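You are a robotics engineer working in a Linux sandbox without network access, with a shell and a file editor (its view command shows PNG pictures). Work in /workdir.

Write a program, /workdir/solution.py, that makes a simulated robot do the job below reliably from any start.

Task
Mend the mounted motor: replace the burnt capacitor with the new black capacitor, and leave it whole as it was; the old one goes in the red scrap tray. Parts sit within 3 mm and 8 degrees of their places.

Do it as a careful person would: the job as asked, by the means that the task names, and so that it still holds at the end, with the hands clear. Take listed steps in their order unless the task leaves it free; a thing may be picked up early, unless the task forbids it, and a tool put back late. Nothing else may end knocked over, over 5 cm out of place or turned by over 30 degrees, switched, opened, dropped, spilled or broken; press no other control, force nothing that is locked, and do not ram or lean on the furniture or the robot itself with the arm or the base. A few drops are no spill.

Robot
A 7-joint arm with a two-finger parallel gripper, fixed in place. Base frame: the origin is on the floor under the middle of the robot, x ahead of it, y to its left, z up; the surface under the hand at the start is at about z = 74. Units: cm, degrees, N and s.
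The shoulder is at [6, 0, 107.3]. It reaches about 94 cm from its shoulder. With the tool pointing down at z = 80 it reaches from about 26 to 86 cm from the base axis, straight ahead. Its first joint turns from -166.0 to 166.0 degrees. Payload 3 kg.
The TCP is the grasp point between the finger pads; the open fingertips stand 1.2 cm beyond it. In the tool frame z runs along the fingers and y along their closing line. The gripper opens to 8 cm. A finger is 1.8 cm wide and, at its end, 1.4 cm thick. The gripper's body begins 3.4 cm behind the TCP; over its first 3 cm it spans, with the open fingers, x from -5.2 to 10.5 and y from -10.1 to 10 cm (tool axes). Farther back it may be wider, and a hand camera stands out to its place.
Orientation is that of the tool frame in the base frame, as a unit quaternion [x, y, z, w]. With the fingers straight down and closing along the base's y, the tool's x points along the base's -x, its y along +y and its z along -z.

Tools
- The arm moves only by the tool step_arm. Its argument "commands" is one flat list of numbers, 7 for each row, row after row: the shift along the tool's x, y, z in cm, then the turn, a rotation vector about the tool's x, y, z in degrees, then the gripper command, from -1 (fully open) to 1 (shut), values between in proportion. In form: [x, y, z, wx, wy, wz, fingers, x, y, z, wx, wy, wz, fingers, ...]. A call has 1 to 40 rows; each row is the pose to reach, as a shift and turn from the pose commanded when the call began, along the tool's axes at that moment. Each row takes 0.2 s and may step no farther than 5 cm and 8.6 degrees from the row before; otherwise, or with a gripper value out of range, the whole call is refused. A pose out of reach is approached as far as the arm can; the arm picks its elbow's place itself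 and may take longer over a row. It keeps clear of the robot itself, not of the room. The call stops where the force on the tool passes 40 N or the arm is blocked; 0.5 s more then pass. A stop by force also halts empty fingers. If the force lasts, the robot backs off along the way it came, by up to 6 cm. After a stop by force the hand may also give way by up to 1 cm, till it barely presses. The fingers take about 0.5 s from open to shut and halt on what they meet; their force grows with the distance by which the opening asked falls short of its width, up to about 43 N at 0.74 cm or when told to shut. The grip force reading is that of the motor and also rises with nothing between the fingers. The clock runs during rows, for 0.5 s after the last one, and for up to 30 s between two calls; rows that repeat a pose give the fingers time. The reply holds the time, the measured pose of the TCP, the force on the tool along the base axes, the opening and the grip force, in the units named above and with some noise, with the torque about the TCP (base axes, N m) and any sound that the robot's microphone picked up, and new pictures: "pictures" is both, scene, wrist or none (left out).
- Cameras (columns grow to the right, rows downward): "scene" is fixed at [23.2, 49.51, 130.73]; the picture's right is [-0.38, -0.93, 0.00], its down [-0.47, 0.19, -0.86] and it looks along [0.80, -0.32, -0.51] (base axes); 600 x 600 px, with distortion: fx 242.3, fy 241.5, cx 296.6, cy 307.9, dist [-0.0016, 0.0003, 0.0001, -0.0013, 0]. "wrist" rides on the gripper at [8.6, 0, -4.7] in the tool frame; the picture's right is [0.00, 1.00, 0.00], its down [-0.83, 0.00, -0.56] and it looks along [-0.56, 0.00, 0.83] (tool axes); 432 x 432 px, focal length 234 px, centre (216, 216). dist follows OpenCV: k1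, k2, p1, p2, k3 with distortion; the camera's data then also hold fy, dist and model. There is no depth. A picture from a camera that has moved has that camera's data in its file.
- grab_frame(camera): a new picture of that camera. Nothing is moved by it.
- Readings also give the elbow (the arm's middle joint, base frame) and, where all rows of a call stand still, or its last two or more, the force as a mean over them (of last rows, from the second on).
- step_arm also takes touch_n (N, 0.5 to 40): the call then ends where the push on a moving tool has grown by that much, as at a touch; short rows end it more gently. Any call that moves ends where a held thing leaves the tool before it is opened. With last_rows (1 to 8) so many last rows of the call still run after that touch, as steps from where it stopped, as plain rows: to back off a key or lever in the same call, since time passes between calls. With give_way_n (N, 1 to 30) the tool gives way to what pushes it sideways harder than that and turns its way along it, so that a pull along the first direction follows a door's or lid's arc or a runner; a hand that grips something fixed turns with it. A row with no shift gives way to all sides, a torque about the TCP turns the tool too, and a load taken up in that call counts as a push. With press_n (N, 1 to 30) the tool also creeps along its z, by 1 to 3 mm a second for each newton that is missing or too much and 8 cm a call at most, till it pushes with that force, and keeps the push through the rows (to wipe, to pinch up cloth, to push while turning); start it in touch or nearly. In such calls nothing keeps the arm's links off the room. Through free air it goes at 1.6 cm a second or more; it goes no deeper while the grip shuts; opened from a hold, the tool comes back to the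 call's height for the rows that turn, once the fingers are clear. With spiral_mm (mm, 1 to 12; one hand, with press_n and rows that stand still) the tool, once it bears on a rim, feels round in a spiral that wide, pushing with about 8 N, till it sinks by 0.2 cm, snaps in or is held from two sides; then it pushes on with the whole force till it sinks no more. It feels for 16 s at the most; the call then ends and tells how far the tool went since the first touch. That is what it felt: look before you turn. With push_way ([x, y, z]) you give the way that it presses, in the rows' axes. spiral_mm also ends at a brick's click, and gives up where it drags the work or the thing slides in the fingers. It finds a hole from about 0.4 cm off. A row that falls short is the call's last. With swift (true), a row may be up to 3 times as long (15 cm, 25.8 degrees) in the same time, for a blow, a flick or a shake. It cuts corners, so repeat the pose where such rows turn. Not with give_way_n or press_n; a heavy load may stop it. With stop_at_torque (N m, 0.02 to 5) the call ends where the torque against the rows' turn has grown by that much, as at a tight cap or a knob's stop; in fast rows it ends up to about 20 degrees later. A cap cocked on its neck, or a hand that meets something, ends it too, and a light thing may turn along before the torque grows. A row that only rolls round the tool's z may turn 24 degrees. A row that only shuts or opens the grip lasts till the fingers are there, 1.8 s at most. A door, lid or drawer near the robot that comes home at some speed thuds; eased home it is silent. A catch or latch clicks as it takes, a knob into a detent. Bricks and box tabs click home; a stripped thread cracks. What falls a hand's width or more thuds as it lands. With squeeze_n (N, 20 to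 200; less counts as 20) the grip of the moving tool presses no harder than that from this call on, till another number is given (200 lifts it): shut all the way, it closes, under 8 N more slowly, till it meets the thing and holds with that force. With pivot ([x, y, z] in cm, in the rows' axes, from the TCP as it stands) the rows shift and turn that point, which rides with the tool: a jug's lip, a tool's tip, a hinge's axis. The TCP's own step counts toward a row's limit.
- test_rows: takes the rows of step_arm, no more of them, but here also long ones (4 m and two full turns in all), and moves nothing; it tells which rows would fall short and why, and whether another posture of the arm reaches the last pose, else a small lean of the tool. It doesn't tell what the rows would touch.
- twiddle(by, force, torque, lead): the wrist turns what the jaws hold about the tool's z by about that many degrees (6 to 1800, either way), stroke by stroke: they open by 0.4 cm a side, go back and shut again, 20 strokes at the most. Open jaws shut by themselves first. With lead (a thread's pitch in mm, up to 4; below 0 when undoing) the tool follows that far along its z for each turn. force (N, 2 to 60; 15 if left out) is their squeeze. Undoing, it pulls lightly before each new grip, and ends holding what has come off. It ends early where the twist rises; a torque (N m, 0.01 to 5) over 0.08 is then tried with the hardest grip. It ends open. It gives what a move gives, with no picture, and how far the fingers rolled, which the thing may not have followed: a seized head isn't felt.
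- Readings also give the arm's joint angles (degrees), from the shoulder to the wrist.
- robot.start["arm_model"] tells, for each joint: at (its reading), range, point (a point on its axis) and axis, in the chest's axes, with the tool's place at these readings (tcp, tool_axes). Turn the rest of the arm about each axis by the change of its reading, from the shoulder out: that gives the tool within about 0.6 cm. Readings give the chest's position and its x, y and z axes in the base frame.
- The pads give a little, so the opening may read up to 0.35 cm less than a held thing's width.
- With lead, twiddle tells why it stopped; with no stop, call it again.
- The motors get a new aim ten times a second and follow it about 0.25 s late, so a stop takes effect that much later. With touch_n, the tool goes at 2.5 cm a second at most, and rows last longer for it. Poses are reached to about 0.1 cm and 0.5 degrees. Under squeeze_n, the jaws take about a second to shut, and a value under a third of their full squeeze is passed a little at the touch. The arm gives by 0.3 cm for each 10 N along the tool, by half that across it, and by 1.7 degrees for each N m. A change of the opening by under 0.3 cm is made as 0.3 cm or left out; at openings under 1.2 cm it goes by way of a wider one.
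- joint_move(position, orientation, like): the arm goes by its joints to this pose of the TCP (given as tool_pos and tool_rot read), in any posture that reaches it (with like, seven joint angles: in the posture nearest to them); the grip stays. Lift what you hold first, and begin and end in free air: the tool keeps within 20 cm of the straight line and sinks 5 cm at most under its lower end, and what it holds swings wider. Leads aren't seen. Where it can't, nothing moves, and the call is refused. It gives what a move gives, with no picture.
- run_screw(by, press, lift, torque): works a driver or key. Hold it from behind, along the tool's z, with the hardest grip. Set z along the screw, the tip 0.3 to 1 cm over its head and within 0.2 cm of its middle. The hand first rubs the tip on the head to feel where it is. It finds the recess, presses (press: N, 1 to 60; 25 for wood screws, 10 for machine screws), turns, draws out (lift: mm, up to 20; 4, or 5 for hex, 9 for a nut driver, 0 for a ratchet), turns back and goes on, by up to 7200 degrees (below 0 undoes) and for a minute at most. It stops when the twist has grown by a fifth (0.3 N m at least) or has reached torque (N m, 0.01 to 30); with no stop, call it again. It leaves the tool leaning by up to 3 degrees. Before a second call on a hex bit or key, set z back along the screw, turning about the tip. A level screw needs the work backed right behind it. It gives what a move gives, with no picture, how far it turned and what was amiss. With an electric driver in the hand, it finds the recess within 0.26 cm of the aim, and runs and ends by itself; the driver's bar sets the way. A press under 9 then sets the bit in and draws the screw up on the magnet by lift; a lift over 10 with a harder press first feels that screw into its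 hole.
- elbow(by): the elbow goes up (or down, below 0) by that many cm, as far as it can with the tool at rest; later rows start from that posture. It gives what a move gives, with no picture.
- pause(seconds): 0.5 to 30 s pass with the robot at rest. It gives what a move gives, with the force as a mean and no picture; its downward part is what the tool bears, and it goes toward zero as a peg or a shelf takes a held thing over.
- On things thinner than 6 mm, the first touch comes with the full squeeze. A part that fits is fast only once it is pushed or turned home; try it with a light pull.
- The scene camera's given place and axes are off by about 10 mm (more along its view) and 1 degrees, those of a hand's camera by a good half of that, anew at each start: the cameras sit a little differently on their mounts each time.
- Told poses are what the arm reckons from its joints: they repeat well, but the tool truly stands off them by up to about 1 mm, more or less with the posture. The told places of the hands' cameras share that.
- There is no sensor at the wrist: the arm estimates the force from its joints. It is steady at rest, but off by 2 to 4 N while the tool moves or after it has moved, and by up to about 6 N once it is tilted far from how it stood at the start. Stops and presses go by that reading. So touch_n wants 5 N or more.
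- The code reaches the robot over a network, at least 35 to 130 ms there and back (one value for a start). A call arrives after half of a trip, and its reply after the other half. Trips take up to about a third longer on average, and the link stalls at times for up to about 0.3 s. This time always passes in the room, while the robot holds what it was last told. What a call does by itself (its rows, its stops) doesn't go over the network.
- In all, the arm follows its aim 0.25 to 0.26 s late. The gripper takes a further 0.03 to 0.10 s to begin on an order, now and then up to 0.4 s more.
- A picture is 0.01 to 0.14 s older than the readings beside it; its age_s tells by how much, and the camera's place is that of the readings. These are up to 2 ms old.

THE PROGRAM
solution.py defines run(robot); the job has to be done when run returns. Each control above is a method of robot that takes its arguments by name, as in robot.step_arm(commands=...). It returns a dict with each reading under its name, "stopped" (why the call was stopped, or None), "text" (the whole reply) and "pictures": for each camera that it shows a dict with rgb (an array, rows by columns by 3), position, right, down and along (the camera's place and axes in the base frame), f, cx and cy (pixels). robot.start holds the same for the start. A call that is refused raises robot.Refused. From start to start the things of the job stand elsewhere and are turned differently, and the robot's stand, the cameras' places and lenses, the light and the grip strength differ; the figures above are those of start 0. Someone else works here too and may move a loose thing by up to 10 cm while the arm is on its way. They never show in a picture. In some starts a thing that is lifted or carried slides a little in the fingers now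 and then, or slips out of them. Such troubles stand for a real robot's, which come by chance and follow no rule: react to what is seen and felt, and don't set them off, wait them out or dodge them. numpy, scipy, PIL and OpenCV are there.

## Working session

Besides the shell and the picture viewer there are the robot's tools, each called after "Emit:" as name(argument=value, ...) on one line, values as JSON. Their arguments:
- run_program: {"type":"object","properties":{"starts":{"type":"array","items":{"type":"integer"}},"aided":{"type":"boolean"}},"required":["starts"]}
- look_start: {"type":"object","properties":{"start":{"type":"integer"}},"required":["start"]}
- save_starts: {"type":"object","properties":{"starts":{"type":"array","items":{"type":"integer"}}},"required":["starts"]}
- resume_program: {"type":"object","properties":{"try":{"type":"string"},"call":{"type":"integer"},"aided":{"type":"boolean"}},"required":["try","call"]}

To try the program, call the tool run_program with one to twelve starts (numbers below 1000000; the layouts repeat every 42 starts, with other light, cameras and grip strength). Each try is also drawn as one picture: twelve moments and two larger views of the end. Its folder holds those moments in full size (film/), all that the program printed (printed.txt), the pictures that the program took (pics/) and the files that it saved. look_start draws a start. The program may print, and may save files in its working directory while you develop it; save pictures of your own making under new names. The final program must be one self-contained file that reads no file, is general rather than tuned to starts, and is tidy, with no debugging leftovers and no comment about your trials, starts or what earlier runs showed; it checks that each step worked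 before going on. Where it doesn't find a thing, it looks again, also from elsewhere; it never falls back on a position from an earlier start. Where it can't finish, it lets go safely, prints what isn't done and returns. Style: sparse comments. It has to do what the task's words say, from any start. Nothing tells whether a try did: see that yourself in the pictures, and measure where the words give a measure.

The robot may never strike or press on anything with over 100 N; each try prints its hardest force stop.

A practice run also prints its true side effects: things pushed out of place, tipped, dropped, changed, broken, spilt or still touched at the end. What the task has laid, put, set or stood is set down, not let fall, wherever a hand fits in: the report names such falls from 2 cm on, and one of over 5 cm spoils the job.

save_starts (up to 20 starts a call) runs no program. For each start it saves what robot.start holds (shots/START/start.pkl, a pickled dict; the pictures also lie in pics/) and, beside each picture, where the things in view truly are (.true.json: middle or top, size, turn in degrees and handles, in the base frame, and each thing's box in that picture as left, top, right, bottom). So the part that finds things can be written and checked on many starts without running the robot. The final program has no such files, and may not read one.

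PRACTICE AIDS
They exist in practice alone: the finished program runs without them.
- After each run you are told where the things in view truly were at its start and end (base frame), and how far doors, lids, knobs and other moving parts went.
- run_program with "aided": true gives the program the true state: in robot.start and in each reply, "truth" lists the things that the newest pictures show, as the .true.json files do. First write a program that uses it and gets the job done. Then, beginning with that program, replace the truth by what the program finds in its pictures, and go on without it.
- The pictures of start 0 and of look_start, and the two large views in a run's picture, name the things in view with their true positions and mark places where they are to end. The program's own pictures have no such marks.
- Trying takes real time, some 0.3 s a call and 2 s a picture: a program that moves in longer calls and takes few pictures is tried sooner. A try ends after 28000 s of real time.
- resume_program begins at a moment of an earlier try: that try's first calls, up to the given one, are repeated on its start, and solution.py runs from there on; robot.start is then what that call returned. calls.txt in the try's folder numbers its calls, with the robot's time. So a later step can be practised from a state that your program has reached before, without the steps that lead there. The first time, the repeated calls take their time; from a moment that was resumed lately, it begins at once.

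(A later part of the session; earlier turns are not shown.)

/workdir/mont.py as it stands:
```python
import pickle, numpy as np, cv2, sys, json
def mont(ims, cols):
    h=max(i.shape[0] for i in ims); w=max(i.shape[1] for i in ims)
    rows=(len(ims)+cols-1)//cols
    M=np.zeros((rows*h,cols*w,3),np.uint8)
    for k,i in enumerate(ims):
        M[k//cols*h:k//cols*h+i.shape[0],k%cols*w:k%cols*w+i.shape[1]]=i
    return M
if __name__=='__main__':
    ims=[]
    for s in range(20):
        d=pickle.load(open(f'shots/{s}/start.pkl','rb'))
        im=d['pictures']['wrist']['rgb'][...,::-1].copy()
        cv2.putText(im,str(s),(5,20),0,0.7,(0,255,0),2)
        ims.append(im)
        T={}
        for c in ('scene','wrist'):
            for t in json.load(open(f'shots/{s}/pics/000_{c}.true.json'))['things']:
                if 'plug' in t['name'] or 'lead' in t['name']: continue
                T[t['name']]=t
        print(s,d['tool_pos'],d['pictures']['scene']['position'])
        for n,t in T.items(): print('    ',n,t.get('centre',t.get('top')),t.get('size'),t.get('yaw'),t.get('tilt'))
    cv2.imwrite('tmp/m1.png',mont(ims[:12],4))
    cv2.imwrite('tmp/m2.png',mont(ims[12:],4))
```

View /workdir/tmp/m3.png

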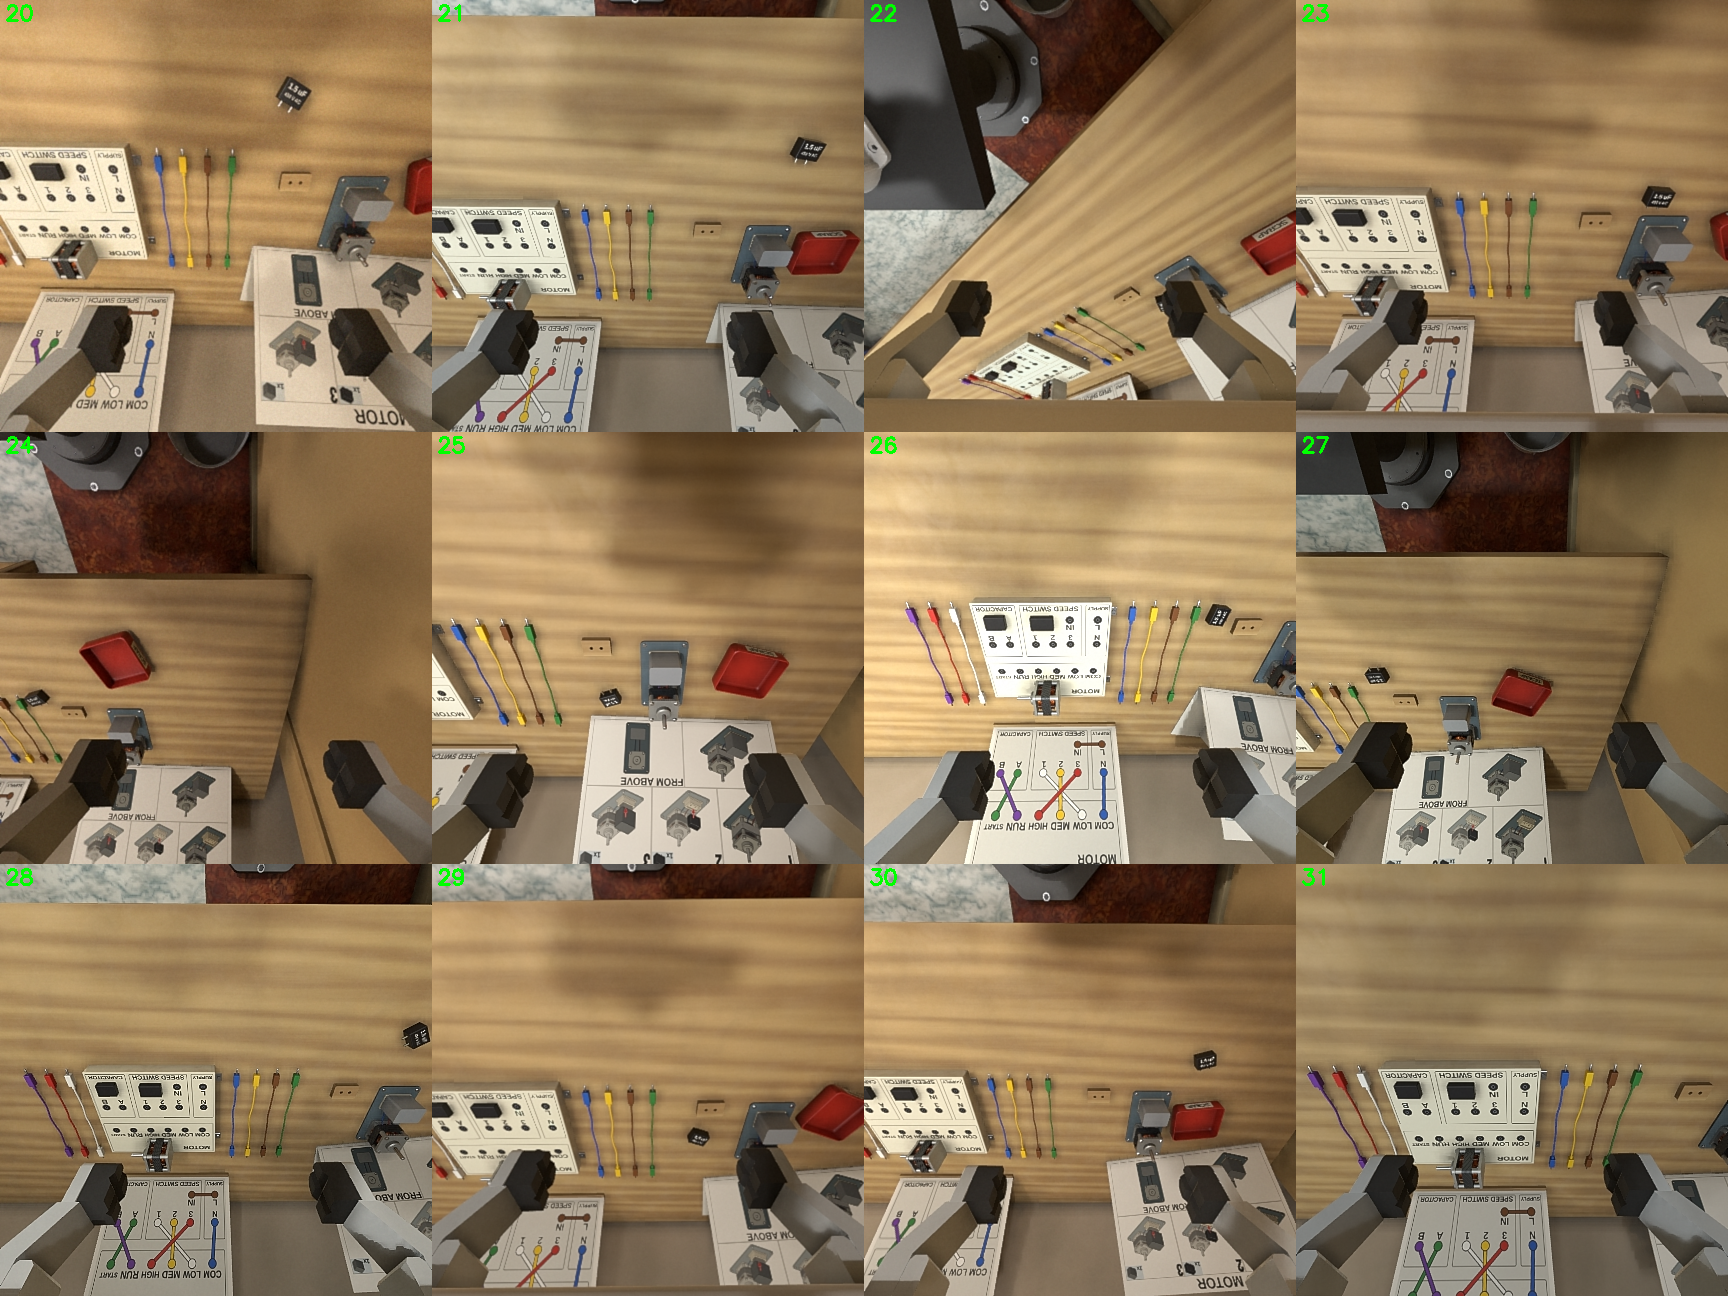

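```bash
cd /workdir; cat > lib0.py <<'E'
import numpy as np, cv2, pickle
from scipy.spatial.transform import Rotation as Rot
def rz(a): return Rot.from_euler('z',a,degrees=True).as_matrix()
def rx(a): return Rot.from_euler('x',a,degrees=True).as_matrix()
def ry(a): return Rot.from_euler('y',a,degrees=True).as_matrix()
DOWN=np.diag([-1.,1,-1])
CAM=np.array([8.6,0,-4.7]); 
class Arm:
    def __init__(s,robot):
        s.r=robot; s.take(robot.start); s.p=s.mp.copy(); s.R=s.mR.copy(); s.g=-1; s.n=0
    def take(s,o):
        s.o=o; s.mp=np.array(o['tool_pos'],float); s.mR=Rot.from_quat(o['tool_rot']).as_matrix()
        return o
    def go(s,p,R=None,g=None,step=4.5,astep=8,hold=0,**kw):
        p=np.array(p,float); R=s.R if R is None else R
        g=s.g if g is None else g
        d=s.R.T@(p-s.p); w=Rot.from_matrix(s.R.T@R).as_rotvec(degrees=True)
        n=int(max(1,np.ceil(np.linalg.norm(d)/step),np.ceil(np.linalg.norm(w)/astep)))
        rows=[[*(d*k/n),*(w*k/n),g] for k in range(1,n+1)]
        rows+= [rows[-1]]*hold
        o=s.take(s.r.step_arm(commands=[float(x) for r in rows for x in r],**kw)); s.g=g
        if o['stopped']:
            print('STOP',o['stopped']); s.p=s.mp.copy(); s.R=s.mR.copy()
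        else: s.p=p; s.R=R
        print('t',o['t'],'cmd',np.round(p,2),'at',s.mp,'rot',np.round(Rot.from_matrix(R.T@s.mR).as_rotvec(degrees=True),2),'F',o['ft_force'],'T',o['torque'],'w',o['gripper_width'],o['finger_force'],o['joint angles'])
        return o
    def snap(s,name):
        o=s.r.grab_frame(camera='wrist'); pic=o['pictures']['wrist']
        pickle.dump(dict(pic=pic,p=s.mp,R=s.mR,truth=o.get('truth'),w=s.o['gripper_width']),open(f'{name}.pkl','wb'))
        cv2.imwrite(f'{name}.png',pic['rgb'][...,::-1]); return o
    def look(s,target,R,dist,name):
        along=R@np.array([-0.5617,0,0.8273])
        s.go(np.array(target)-along*dist-R@CAM,R,hold=1); return s.snap(name)
E
cat > solution.py <<'E'
exec(open('/workdir/lib0.py').read())
def run(robot):
    a=Arm(robot)
    print(robot.start.get('truth'))
    o=a.look([60.7,34,77],DOWN,20,'a_motor')
    print(o['text']); print(o.keys())
    a.look([60.7,34,77],DOWN@ry(34),22,'a_motor2')
    a.look([80,40,84],DOWN@ry(-20),26,'a_card')
    a.look([57,21.5,74],DOWN,15,'a_block')
    a.look([67.9,17.1,75],DOWN,15,'a_cap')
E
python3 -c "
exec(open('lib0.py').read())
print(DOWN@ry(34)@np.array([-0.5617,0,0.8273]), DOWN@ry(-20)@np.array([-0.5617,0,0.8273]))"
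```

```text
[ 0.00305012  0.         -0.99996144] [ 0.81077861  0.         -0.58529499]
```

Emit:
run_program(starts=[0], aided=true)

```text
start 0: the program ran to its end; ended at 11 s after 10 calls; force stops 0; side effects: none; picture: runs/004_start0/film.png
truly, at the start (base frame, cm): new black capacitor middle [67.9, 17.1, 75.0], turned -90.0 degrees; grey capacitor cover middle [60.7, 34.0, 77.2], turned -90.0 degrees; scrap tray top [64.4, 48.1, 74.4], turned -79.0 degrees; green plug middle [54.3, 10.1, 74.6], turned 90.0 degrees; brown plug middle [54.3, 5.9, 74.6], turned 90.0 degrees; yellow plug middle [54.3, 1.7, 74.6], turned 90.0 degrees; blue plug middle [54.3, -2.5, 74.6], turned 90.0 degrees; green lead middle [66.2, 10.1, 74.3]; brown lead middle [66.2, 5.9, 74.3]; yellow lead middle [66.2, 1.6, 74.3]; blue lead middle [66.2, -2.5, 74.3]; green plug middle [78.1, 10.1, 74.6], turned 90.0 degrees
truly, at the end (base frame, cm): new black capacitor middle [67.9, 17.1, 75.0], turned -90.0 degrees; grey capacitor cover middle [60.7, 34.0, 77.2], turned -90.0 degrees; scrap tray top [64.4, 48.1, 74.4], turned -79.0 degrees; green lead middle [66.2, 10.1, 74.3]; brown lead middle [66.2, 5.9, 74.3]; green plug middle [78.1, 10.1, 74.6], turned 90.0 degrees; brown plug middle [78.1, 5.9, 74.6], turned 90.0 degrees; green plug middle [54.3, 10.1, 74.6], turned 90.0 degrees; yellow lead middle [66.2, 1.6, 74.3]; brown plug middle [54.3, 5.9, 74.6], turned 90.0 degrees; yellow plug middle [78.1, 1.7, 74.6], turned 90.0 degrees; blue lead middle [66.2, -2.5, 74.3]; yellow plug middle [54.3, 1.7, 74.6], turned 90.0 degrees; blue plug middle [78.1, -2.5, 74.6], turned 90.0 degrees; blue plug middle [54.3, -2.5, 74.6], turned 90.0 degrees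; red scrap tray middle [64.4, 48.1, 75.5], turned -79.0 degrees
'yaw': -90.0, 'tilt': 90, 'foot_top_z': [74.0, 76.0]}, {'name': 'grey capacitor cover', 'centre': [60.7, 34.0, 77.2], 'size': [5.6, 4.0, 4.7], 'yaw': -90.0, 'tilt': 0, 'foot_top_z': [74.8, 79.5]}, {'name': 'scrap tray', 'top': [64.4, 48.1, 74.4], 'size': [10.4, 9.4], 'yaw': -79.0}, {'name': 'green plug', 'centre': [54.3, 10.1, 74.6], 'size': [1.2, 1.2, 5.0], 'yaw': 90.0, 'tilt': 90, 'foot_top_z': [74.0, 75.2]}, {'name': 'brown plug', 'centre': [54.3, 5.9, 74.6], 'size': [1.2, 1.2, 5.0], 'yaw': 90.0, 'tilt': 90, 'foot_top_z': [74.0, 75.2]}, {'name': 'yellow plug', 'centre': [54.3, 1.7, 74.6], 'size': [1.2, 1.2, 5.0], 'yaw': 90.0, 'tilt': 90, 'foot_top_z': [74.0, 75.2]}, {'name': 'blue plug', 'centre': [54.3, -2.5, 74.6], 'size': [1.2, 1.2, 5.0], 'yaw': 90.0, 'tilt': 90, 'foot_top_z': [74.0, 75.2]}, {'name': 'green lead', 'centre': [66.2, 10.1, 74.3], 'corners': [[56.6, 10.1, 74.6], [56.6, 10.1, 74.6], [75.8, 10.1, 74.6], [75.8, 10.1, 74.6]], 'top_z': 74.6}, {'name': 'brown lead', 'centre': [66.2, 5.9, 74.3], 'corners': [[56.6, 5.9, 74.6], [56.6, 5.9, 74.6], [75.8, 5.9, 74.6], [75.8, 5.9, 74.6]], 'top_z': 74.6}, {'name': 'yellow lead', 'centre': [66.2, 1.6, 74.3], 'corners': [[56.6, 1.7, 74.6], [56.6, 1.7, 74.6], [75.8, 1.7, 74.6], [75.8, 1.7, 74.6]], 'top_z': 74.6}, {'name': 'blue lead', 'centre': [66.2, -2.5, 74.3], 'corners': [[56.6, -2.5, 74.6], [56.6, -2.5, 74.6], [75.8, -2.5, 74.6], [75.8, -2.5, 74.6]], 'top_z': 74.6}, {'name': 'green plug', 'centre': [78.1, 10.1, 74.6], 'size': [1.2, 1.2, 5.0], 'yaw': 90.0, 'tilt': 90, 'foot_top_z': [74.0, 75.2]}]
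t 2.0 cmd [58.07 34.   88.85] at [58.07 34.01 88.84] rot [0. 0. 0.] F [-0.2, 1.1, 0.4] T [-0.07, -0.03, 0.1] w 7.99 0.1 [28.9, 26.0, 4.4, 111.2, -2.9, 42.9, 35.0]
taken
dict_keys(['stopped', 'text', 'taken', 'truth', 'pictures'])
t 4.0 cmd [65.13 34.   90.29] at [65.18 33.94 90.32] rot [-0.08  0.08 -0.14] F [-1.7, -0.4, -0.2] T [0.07, -0.15, 0.04] w 7.99 0.0 [21.4, 61.8, 8.5, 45.3, 7.7, 103.6, 27.2]
t 6.4 cmd [68.61 40.   97.74] at [68.65 40.02 97.76] rot [-0.34  0.08  0.06] F [0.3, -2.2, -2.5] T [0.28, 0.08, 0.08] w 7.99 0.0 [36.2, 31.9, -2.5, 92.4, -14.9, 39.9, 44.2]
t 8.7 cmd [57.17 21.5  81.71] at [57.2  21.52 81.7 ] rot [ 0.   -0.11 -0.23] F [-1.0, 1.5, 0.9] T [0.02, 0.02, 0.03] w 7.99 0.1 [19.7, 25.8, 2.9, 125.8, -2.8, 28.5, 24.6]
t 10.5 cmd [68.07 17.1  82.71] at [68.11 17.01 82.66] rot [ 0.11  0.   -0.23] F [-1.4, -0.7, -0.7] T [0.2, -0.15, 0.07] w 7.99 0.1 [13.5, 35.7, 1.9, 105.5, -1.9, 38.8, 16.4]
```

```bash
cd /workdir; ls runs/004_start0 runs/004_start0/*/; cat runs/004_start0/calls.txt; cat > up.py <<'E'
import sys,cv2
from mont import mont
sc=float(sys.argv[1]); cols=int(sys.argv[2])
ims=[cv2.resize(cv2.imread(f),None,fx=sc,fy=sc,interpolation=cv2.INTER_CUBIC) for f in sys.argv[3:]]
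cv2.imwrite('/workdir/tmp/v.png',mont(ims,cols))
E
python3 up.py 2 2 runs/004_start0/a_{motor,motor2,block,cap}.png;
```

```text
runs/004_start0:
a_block.pkl
a_block.png
a_cap.pkl
a_cap.png
a_card.pkl
a_card.png
a_motor.pkl
a_motor.png
a_motor2.pkl
a_motor2.png
calls.txt
film
film.png
pics
printed.txt
solution.py

runs/004_start0/film/:
00_0s.png
01_0s.png
02_0s.png
03_6s.png
04_6s.png
05_6s.png
06_6s.png
07_6s.png
08_6s.png
09_11s.png
10_11s.png
11_11s.png

runs/004_start0/pics/:
000_scene.json
000_scene.png
000_wrist.json
000_wrist.png
002_wrist.json
002_wrist.png
004_wrist.json
004_wrist.png
007_wrist.json
007_wrist.png
009_wrist.json
009_wrist.png
011_wrist.json
011_wrist.png
1 2.0 s step_arm
2 2.1 s grab_frame
3 4.0 s step_arm
4 4.1 s grab_frame
5 6.4 s step_arm
6 6.5 s grab_frame
7 8.7 s step_arm
8 9.1 s grab_frame
9 10.5 s step_arm
10 10.6 s grab_frame
```

View /workdir/tmp/v.png

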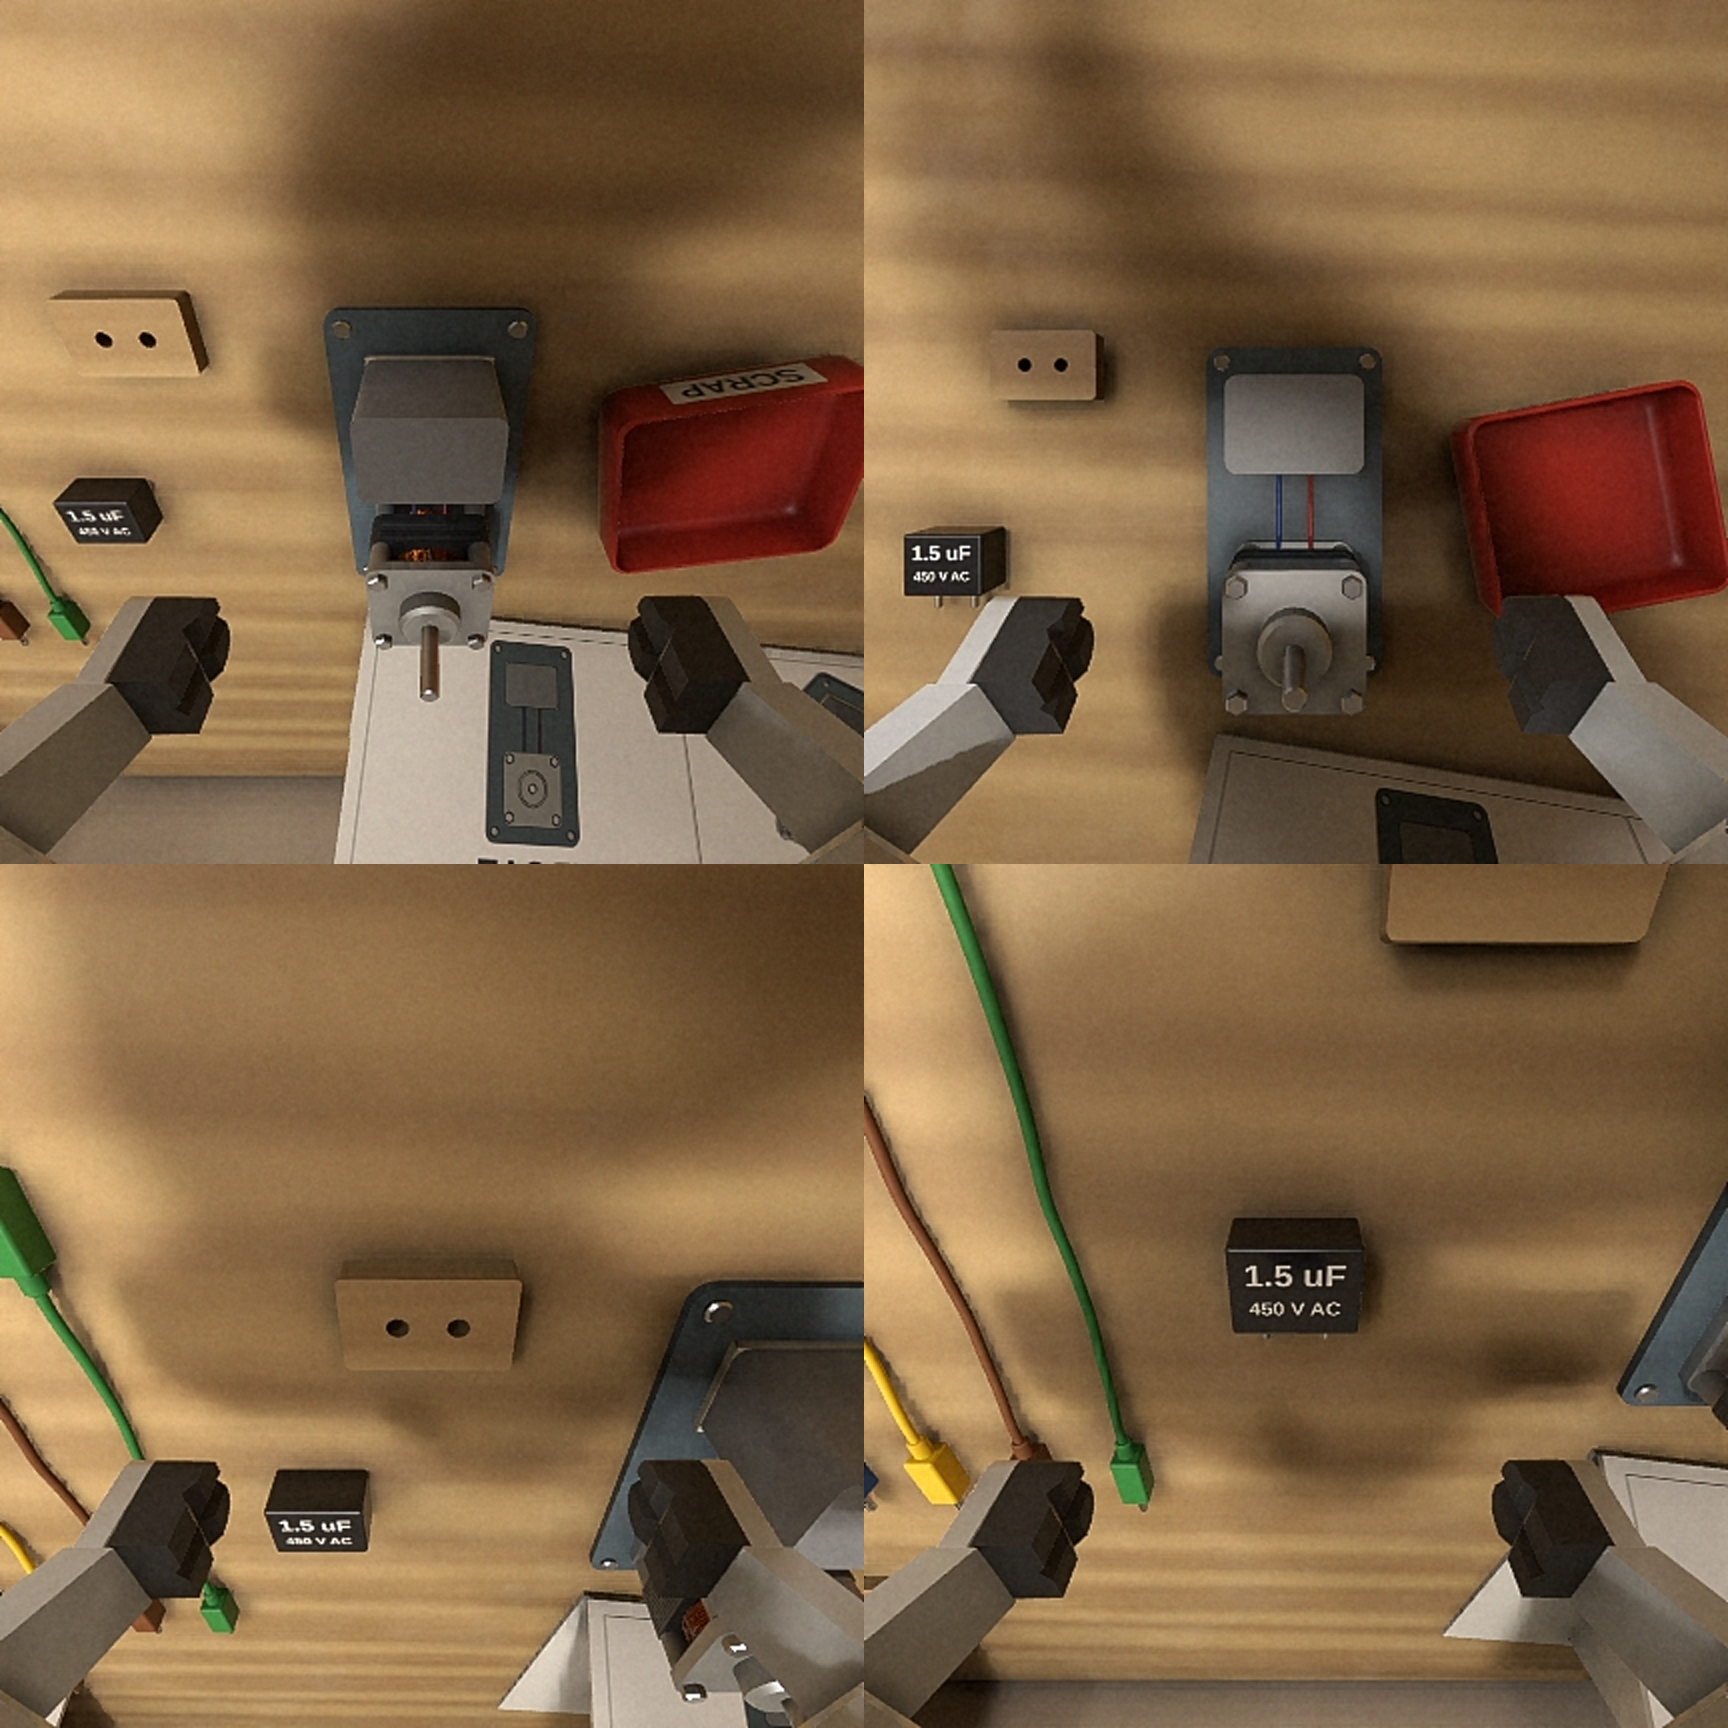

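```bash
cd /workdir; python3 -c "
import cv2
i=cv2.imread('runs/004_start0/a_card.png'); i=cv2.rotate(i,cv2.ROTATE_180); cv2.imwrite('tmp/v.png',cv2.resize(i,None,fx=3,fy=3,interpolation=cv2.INTER_CUBIC))"
```

```text
(no output)
```

View /workdir/tmp/v.png

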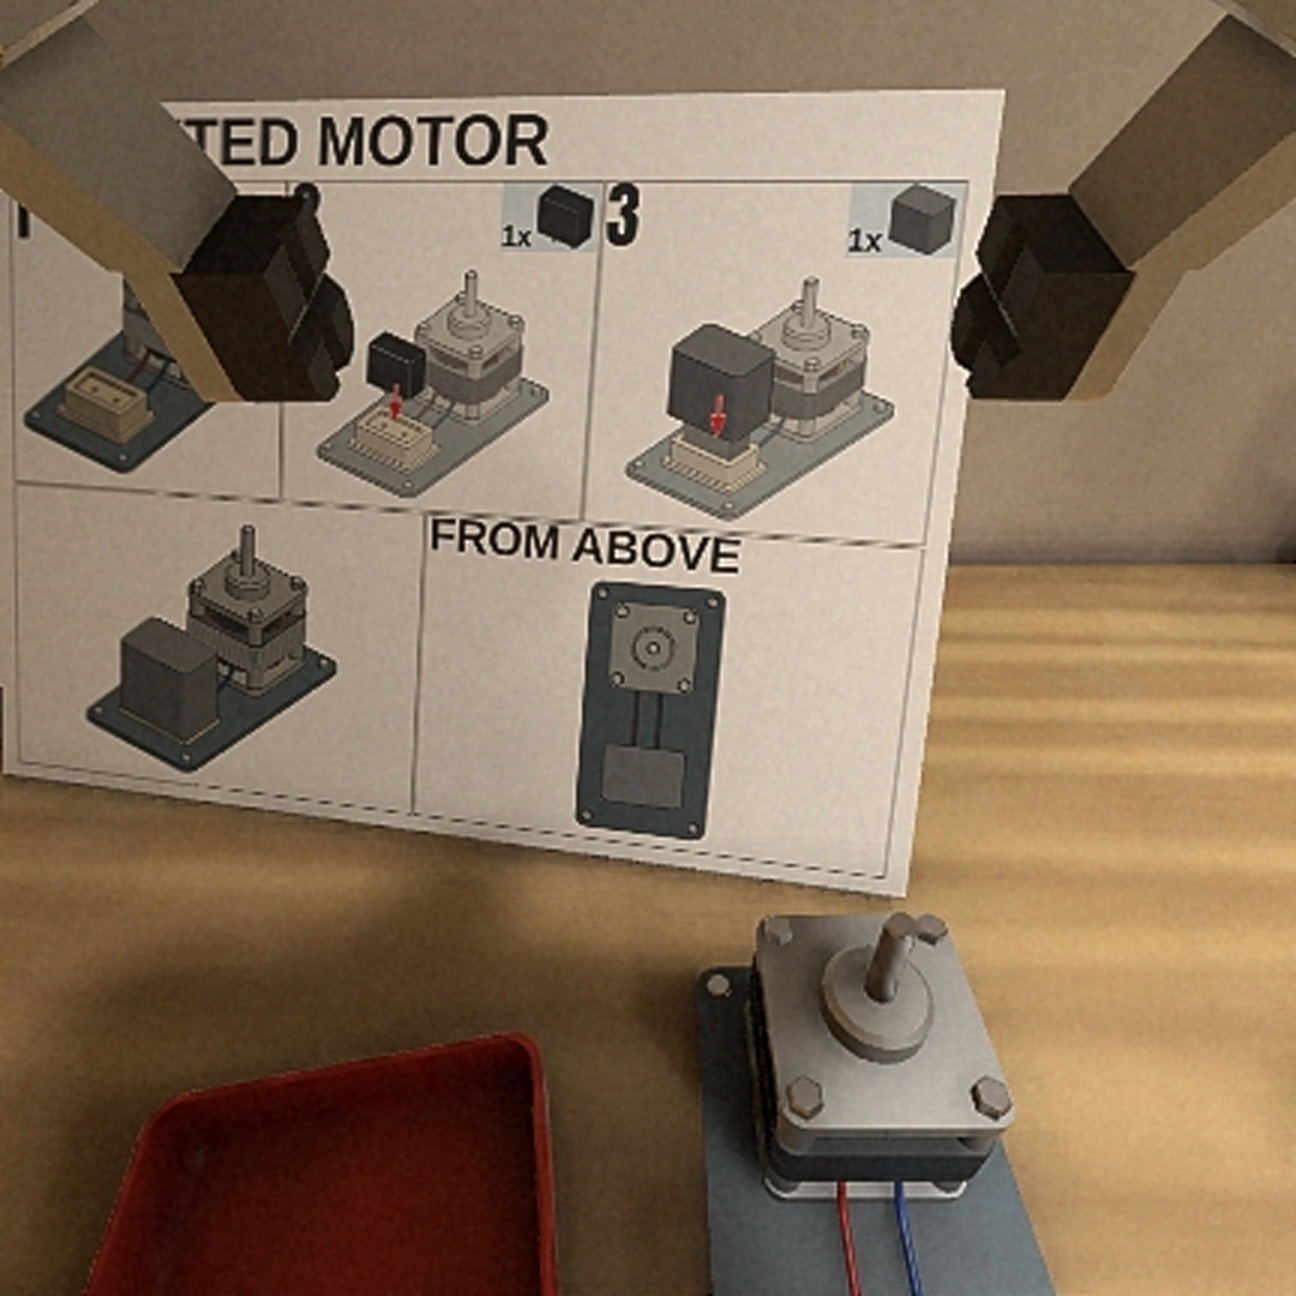

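View /workdir/runs/004_start0/film.png

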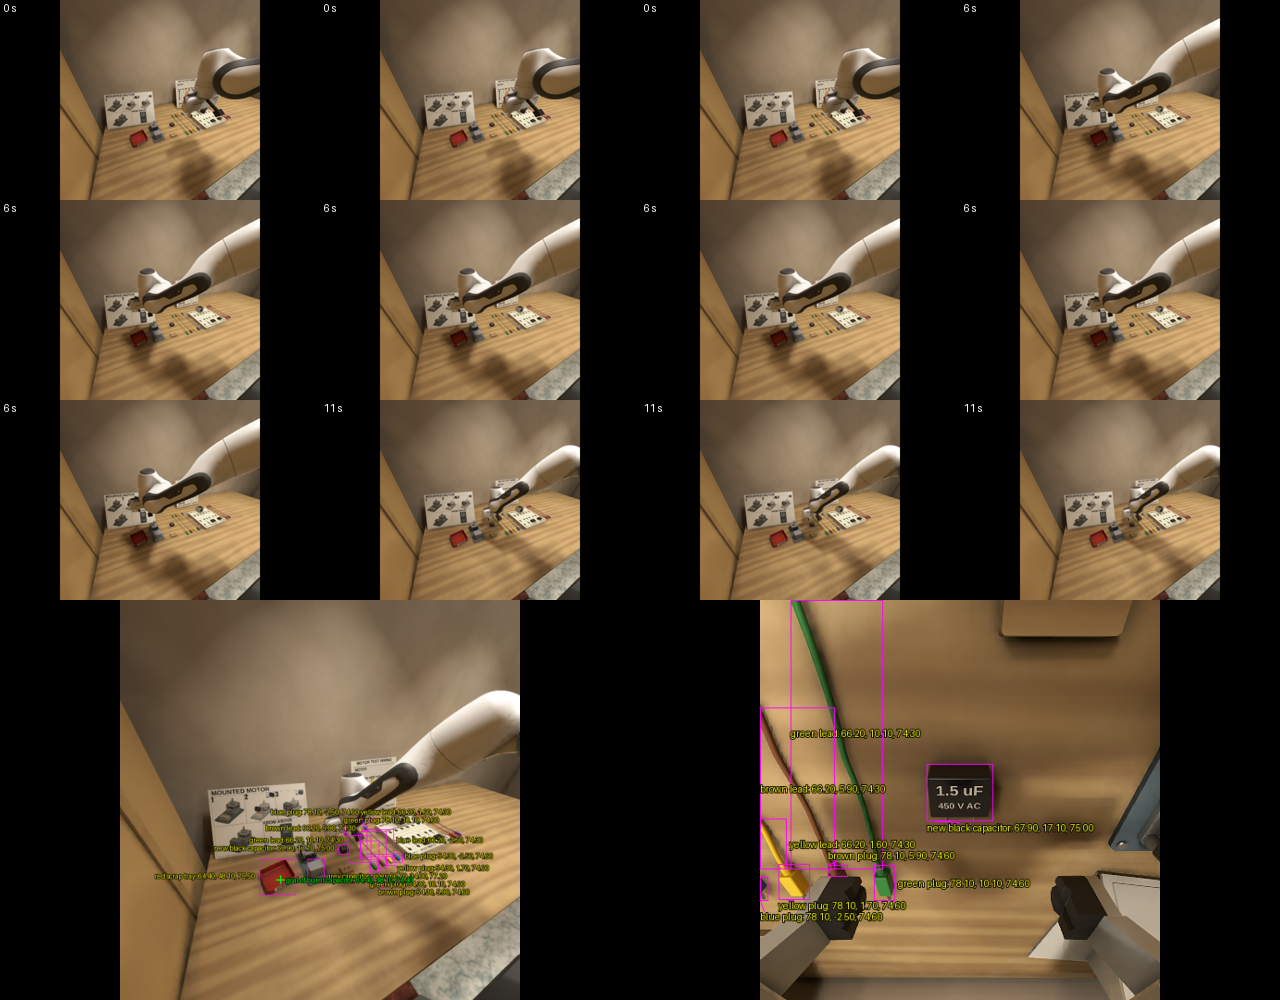

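```bash
cd /workdir; cat > solution.py <<'E'
exec(open('/workdir/lib0.py').read())
def tr(o):
    for t in o.get('truth',[]):
        if 'plug' not in t['name'] and 'lead' not in t['name']: print('   ',t)
def run(robot):
    a=Arm(robot)
    a.go([60.7,34,86],DOWN)
    a.go([60.7,34,78.0],step=1.5,hold=1)
    a.snap('b_precover')
    a.go(a.p,g=1,hold=2,squeeze_n=40)
    a.snap('b_cover')
    for k in range(5):
        a.go(a.p+[0,0,0.3],hold=1)
    a.go(a.p+[0,0,7],step=1.5)
    tr(a.snap('b_coverup'))
    a.go([48,34,86.5])
    a.go([48,34,77.6],step=2)
    o=a.go([48,34,76.6],step=0.3,touch_n=6); print(o['text'])
    a.go(a.p,g=-1,hold=2)
    a.go(a.p+[0,0,8])
    tr(a.look([60.7,34,77],DOWN,15,'b_old'))
    tr(a.look([60.7,34,77],DOWN@ry(25),15,'b_old2'))
    a.go([60.7,34,86],DOWN)
    a.go([60.7,34,78.2],step=1.5,hold=1)
    a.go(a.p,g=1,hold=2,squeeze_n=40)
    tr(a.snap('b_oldgrip'))
    for k in range(5):
        a.go(a.p+[0,0,0.3],hold=1)
    a.go(a.p+[0,0,7],step=1.5)
    tr(a.snap('b_oldup'))
    a.go([64.4,48.1,87])
    a.go([64.4,48.1,79],step=2)
    o=a.go([64.4,48.1,76],step=0.3,touch_n=6); print(o['text'])
    a.go(a.p,g=-0.4,hold=2)
    a.go(a.p+[0,0,10])
    tr(a.snap('b_tray'))
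    a.go(a.p,g=-1)
    a.go([58,34,88])
    tr(a.look([60.7,34,76],DOWN,13,'b_sock'))
    tr(a.look([60.7,34,76],DOWN@ry(25),14,'b_sock2'))
    tr(a.look([60.7,34,76],DOWN@ry(34),14,'b_sock3'))
    a.go([55,34,90],DOWN)
    tr(a.look([60.7,34,76],rz(60)@DOWN,19,'b_sock4'))
    tr(a.look([60.7,34,76],rz(-60)@DOWN,19,'b_sock5'))
E
```

```text
(no output)
```

Emit:
run_program(starts=[0], aided=true)

```text
start 0: the program ran to its end; ended at 59 s after 51 calls; force stops 0; side effects: none; picture: runs/005_start0/film.png
truly, at the start (base frame, cm): new black capacitor middle [67.9, 17.1, 75.0], turned -90.0 degrees; grey capacitor cover middle [60.7, 34.0, 77.2], turned -90.0 degrees; scrap tray top [64.4, 48.1, 74.4], turned -79.0 degrees; green plug middle [54.3, 10.1, 74.6], turned 90.0 degrees; brown plug middle [54.3, 5.9, 74.6], turned 90.0 degrees; yellow plug middle [54.3, 1.7, 74.6], turned 90.0 degrees; blue plug middle [54.3, -2.5, 74.6], turned 90.0 degrees; green lead middle [66.2, 10.1, 74.3]; brown lead middle [66.2, 5.9, 74.3]; yellow lead middle [66.2, 1.6, 74.3]; blue lead middle [66.2, -2.5, 74.3]; green plug middle [78.1, 10.1, 74.6], turned 90.0 degrees
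truly, at the end (base frame, cm): new black capacitor middle [67.9, 17.1, 75.0], turned -90.0 degrees; grey capacitor cover middle [47.9, 34.0, 76.3], turned -90.0 degrees; burnt capacitor middle [64.5, 48.2, 76.4], turned -90.0 degrees; scrap tray top [64.4, 48.1, 74.4], turned -79.0 degrees; red scrap tray middle [64.4, 48.1, 75.5], turned -79.0 degrees; green plug middle [54.3, 10.1, 74.6], turned 90.0 degrees; green lead middle [66.2, 10.1, 74.3]; leaflet middle [89.5, 49.1, 87.3], turned -100.0 degrees; brown plug middle [54.3, 5.9, 74.6], turned 90.0 degrees; brown lead middle [66.2, 5.9, 74.3]; green plug middle [78.1, 10.1, 74.6], turned 90.0 degrees; yellow plug middle [54.3, 1.7, 74.6], turned 90.0 degrees; yellow lead middle [66.2, 1.6, 74.3]; brown plug middle [78.1, 5.9, 74.6], turned 90.0 degrees; blue plug middle [54.3, -2.5, 74.6], turned 90.0 degrees; yellow plug middle [78.1, 1.7, 74.6], turned 90.0 degrees
t_top_z': [74.4, 78.3]}
    {'name': 'scrap tray', 'top': [64.4, 48.1, 74.4], 'size': [10.4, 9.4], 'yaw': -79.0}
    {'name': 'red scrap tray', 'centre': [64.4, 48.1, 75.5], 'size': [11.0, 10.0, 3.0], 'yaw': -79.0, 'tilt': 0, 'foot_top_z': [74.0, 77.0]}
    {'name': 'leaflet', 'centre': [89.5, 49.1, 87.3], 'size': [42.0, 19.3, 26.5], 'yaw': -100.0, 'tilt': 0, 'foot_top_z': [74.0, 100.5]}
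t 52.5 cmd [55. 34. 90.] at [54.92 33.91 89.94] rot [-0.11 -0.34  0.11] F [0.0, -1.1, 2.5] T [0.14, 0.07, 0.08] w 7.99 0.1 [29.0, 21.0, 6.0, 117.5, -3.4, 41.3, 37.2]
t 54.9 cmd [59.66 32.21 87.02] at [59.62 32.14 87.01] rot [-0.14 -0.21 -0.1 ] F [0.0, -0.9, 0.4] T [0.24, 0.07, 0.09] w 7.99 0.0 [16.9, 29.1, 14.7, 110.6, -10.4, 41.4, -22.4]
    {'name': 'new black capacitor', 'centre': [67.9, 17.1, 75.0], 'size': [3.8, 2.0, 3.9], 'yaw': -90.0, 'tilt': 90, 'foot_top_z': [74.0, 76.0]}
    {'name': 'grey capacitor cover', 'centre': [47.9, 34.0, 76.3], 'size': [5.6, 4.0, 4.7], 'yaw': -90.0, 'tilt': 0, 'foot_top_z': [74.0, 78.7]}
    {'name': 'burnt capacitor', 'centre': [64.5, 48.2, 76.4], 'size': [3.8, 2.0, 3.9], 'yaw': -90.0, 'tilt': 0, 'foot_top_z': [74.4, 78.3]}
    {'name': 'scrap tray', 'top': [64.4, 48.1, 74.4], 'size': [10.4, 9.4], 'yaw': -79.0}
    {'name': 'red scrap tray', 'centre': [64.4, 48.1, 75.5], 'size': [11.0, 10.0, 3.0], 'yaw': -79.0, 'tilt': 0, 'foot_top_z': [74.0, 77.0]}
    {'name': 'leaflet', 'centre': [89.5, 49.1, 87.3], 'size': [42.0, 19.3, 26.5], 'yaw': -100.0, 'tilt': 0, 'foot_top_z': [74.0, 100.5]}
t 58.9 cmd [59.66 35.79 87.02] at [59.58 35.74 86.95] rot [-0.1   0.06 -0.16] F [-1.3, 1.9, 0.2] T [-0.18, -0.09, 0.08] w 7.99 0.0 [39.6, 31.2, -6.3, 106.0, 5.0, 42.9, 90.3]
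    {'name': 'new black capacitor', 'centre': [67.9, 17.1, 75.0], 'size': [3.8, 2.0, 3.9], 'yaw': -90.0, 'tilt': 90, 'foot_top_z': [74.0, 76.0]}
    {'name': 'grey capacitor cover', 'centre': [47.9, 34.0, 76.3], 'size': [5.6, 4.0, 4.7], 'yaw': -90.0, 'tilt': 0, 'foot_top_z': [74.0, 78.7]}
    {'name': 'burnt capacitor', 'centre': [64.5, 48.2, 76.4], 'size': [3.8, 2.0, 3.9], 'yaw': -90.0, 'tilt': 0, 'foot_top_z': [74.4, 78.3]}
    {'name': 'scrap tray', 'top': [64.4, 48.1, 74.4], 'size': [10.4, 9.4], 'yaw': -79.0}
    {'name': 'red scrap tray', 'centre': [64.4, 48.1, 75.5], 'size': [11.0, 10.0, 3.0], 'yaw': -79.0, 'tilt': 0, 'foot_top_z': [74.0, 77.0]}
    {'name': 'leaflet', 'centre': [89.5, 49.1, 87.3], 'size': [42.0, 19.3, 26.5], 'yaw': -100.0, 'tilt': 0, 'foot_top_z': [74.0, 100.5]}
```

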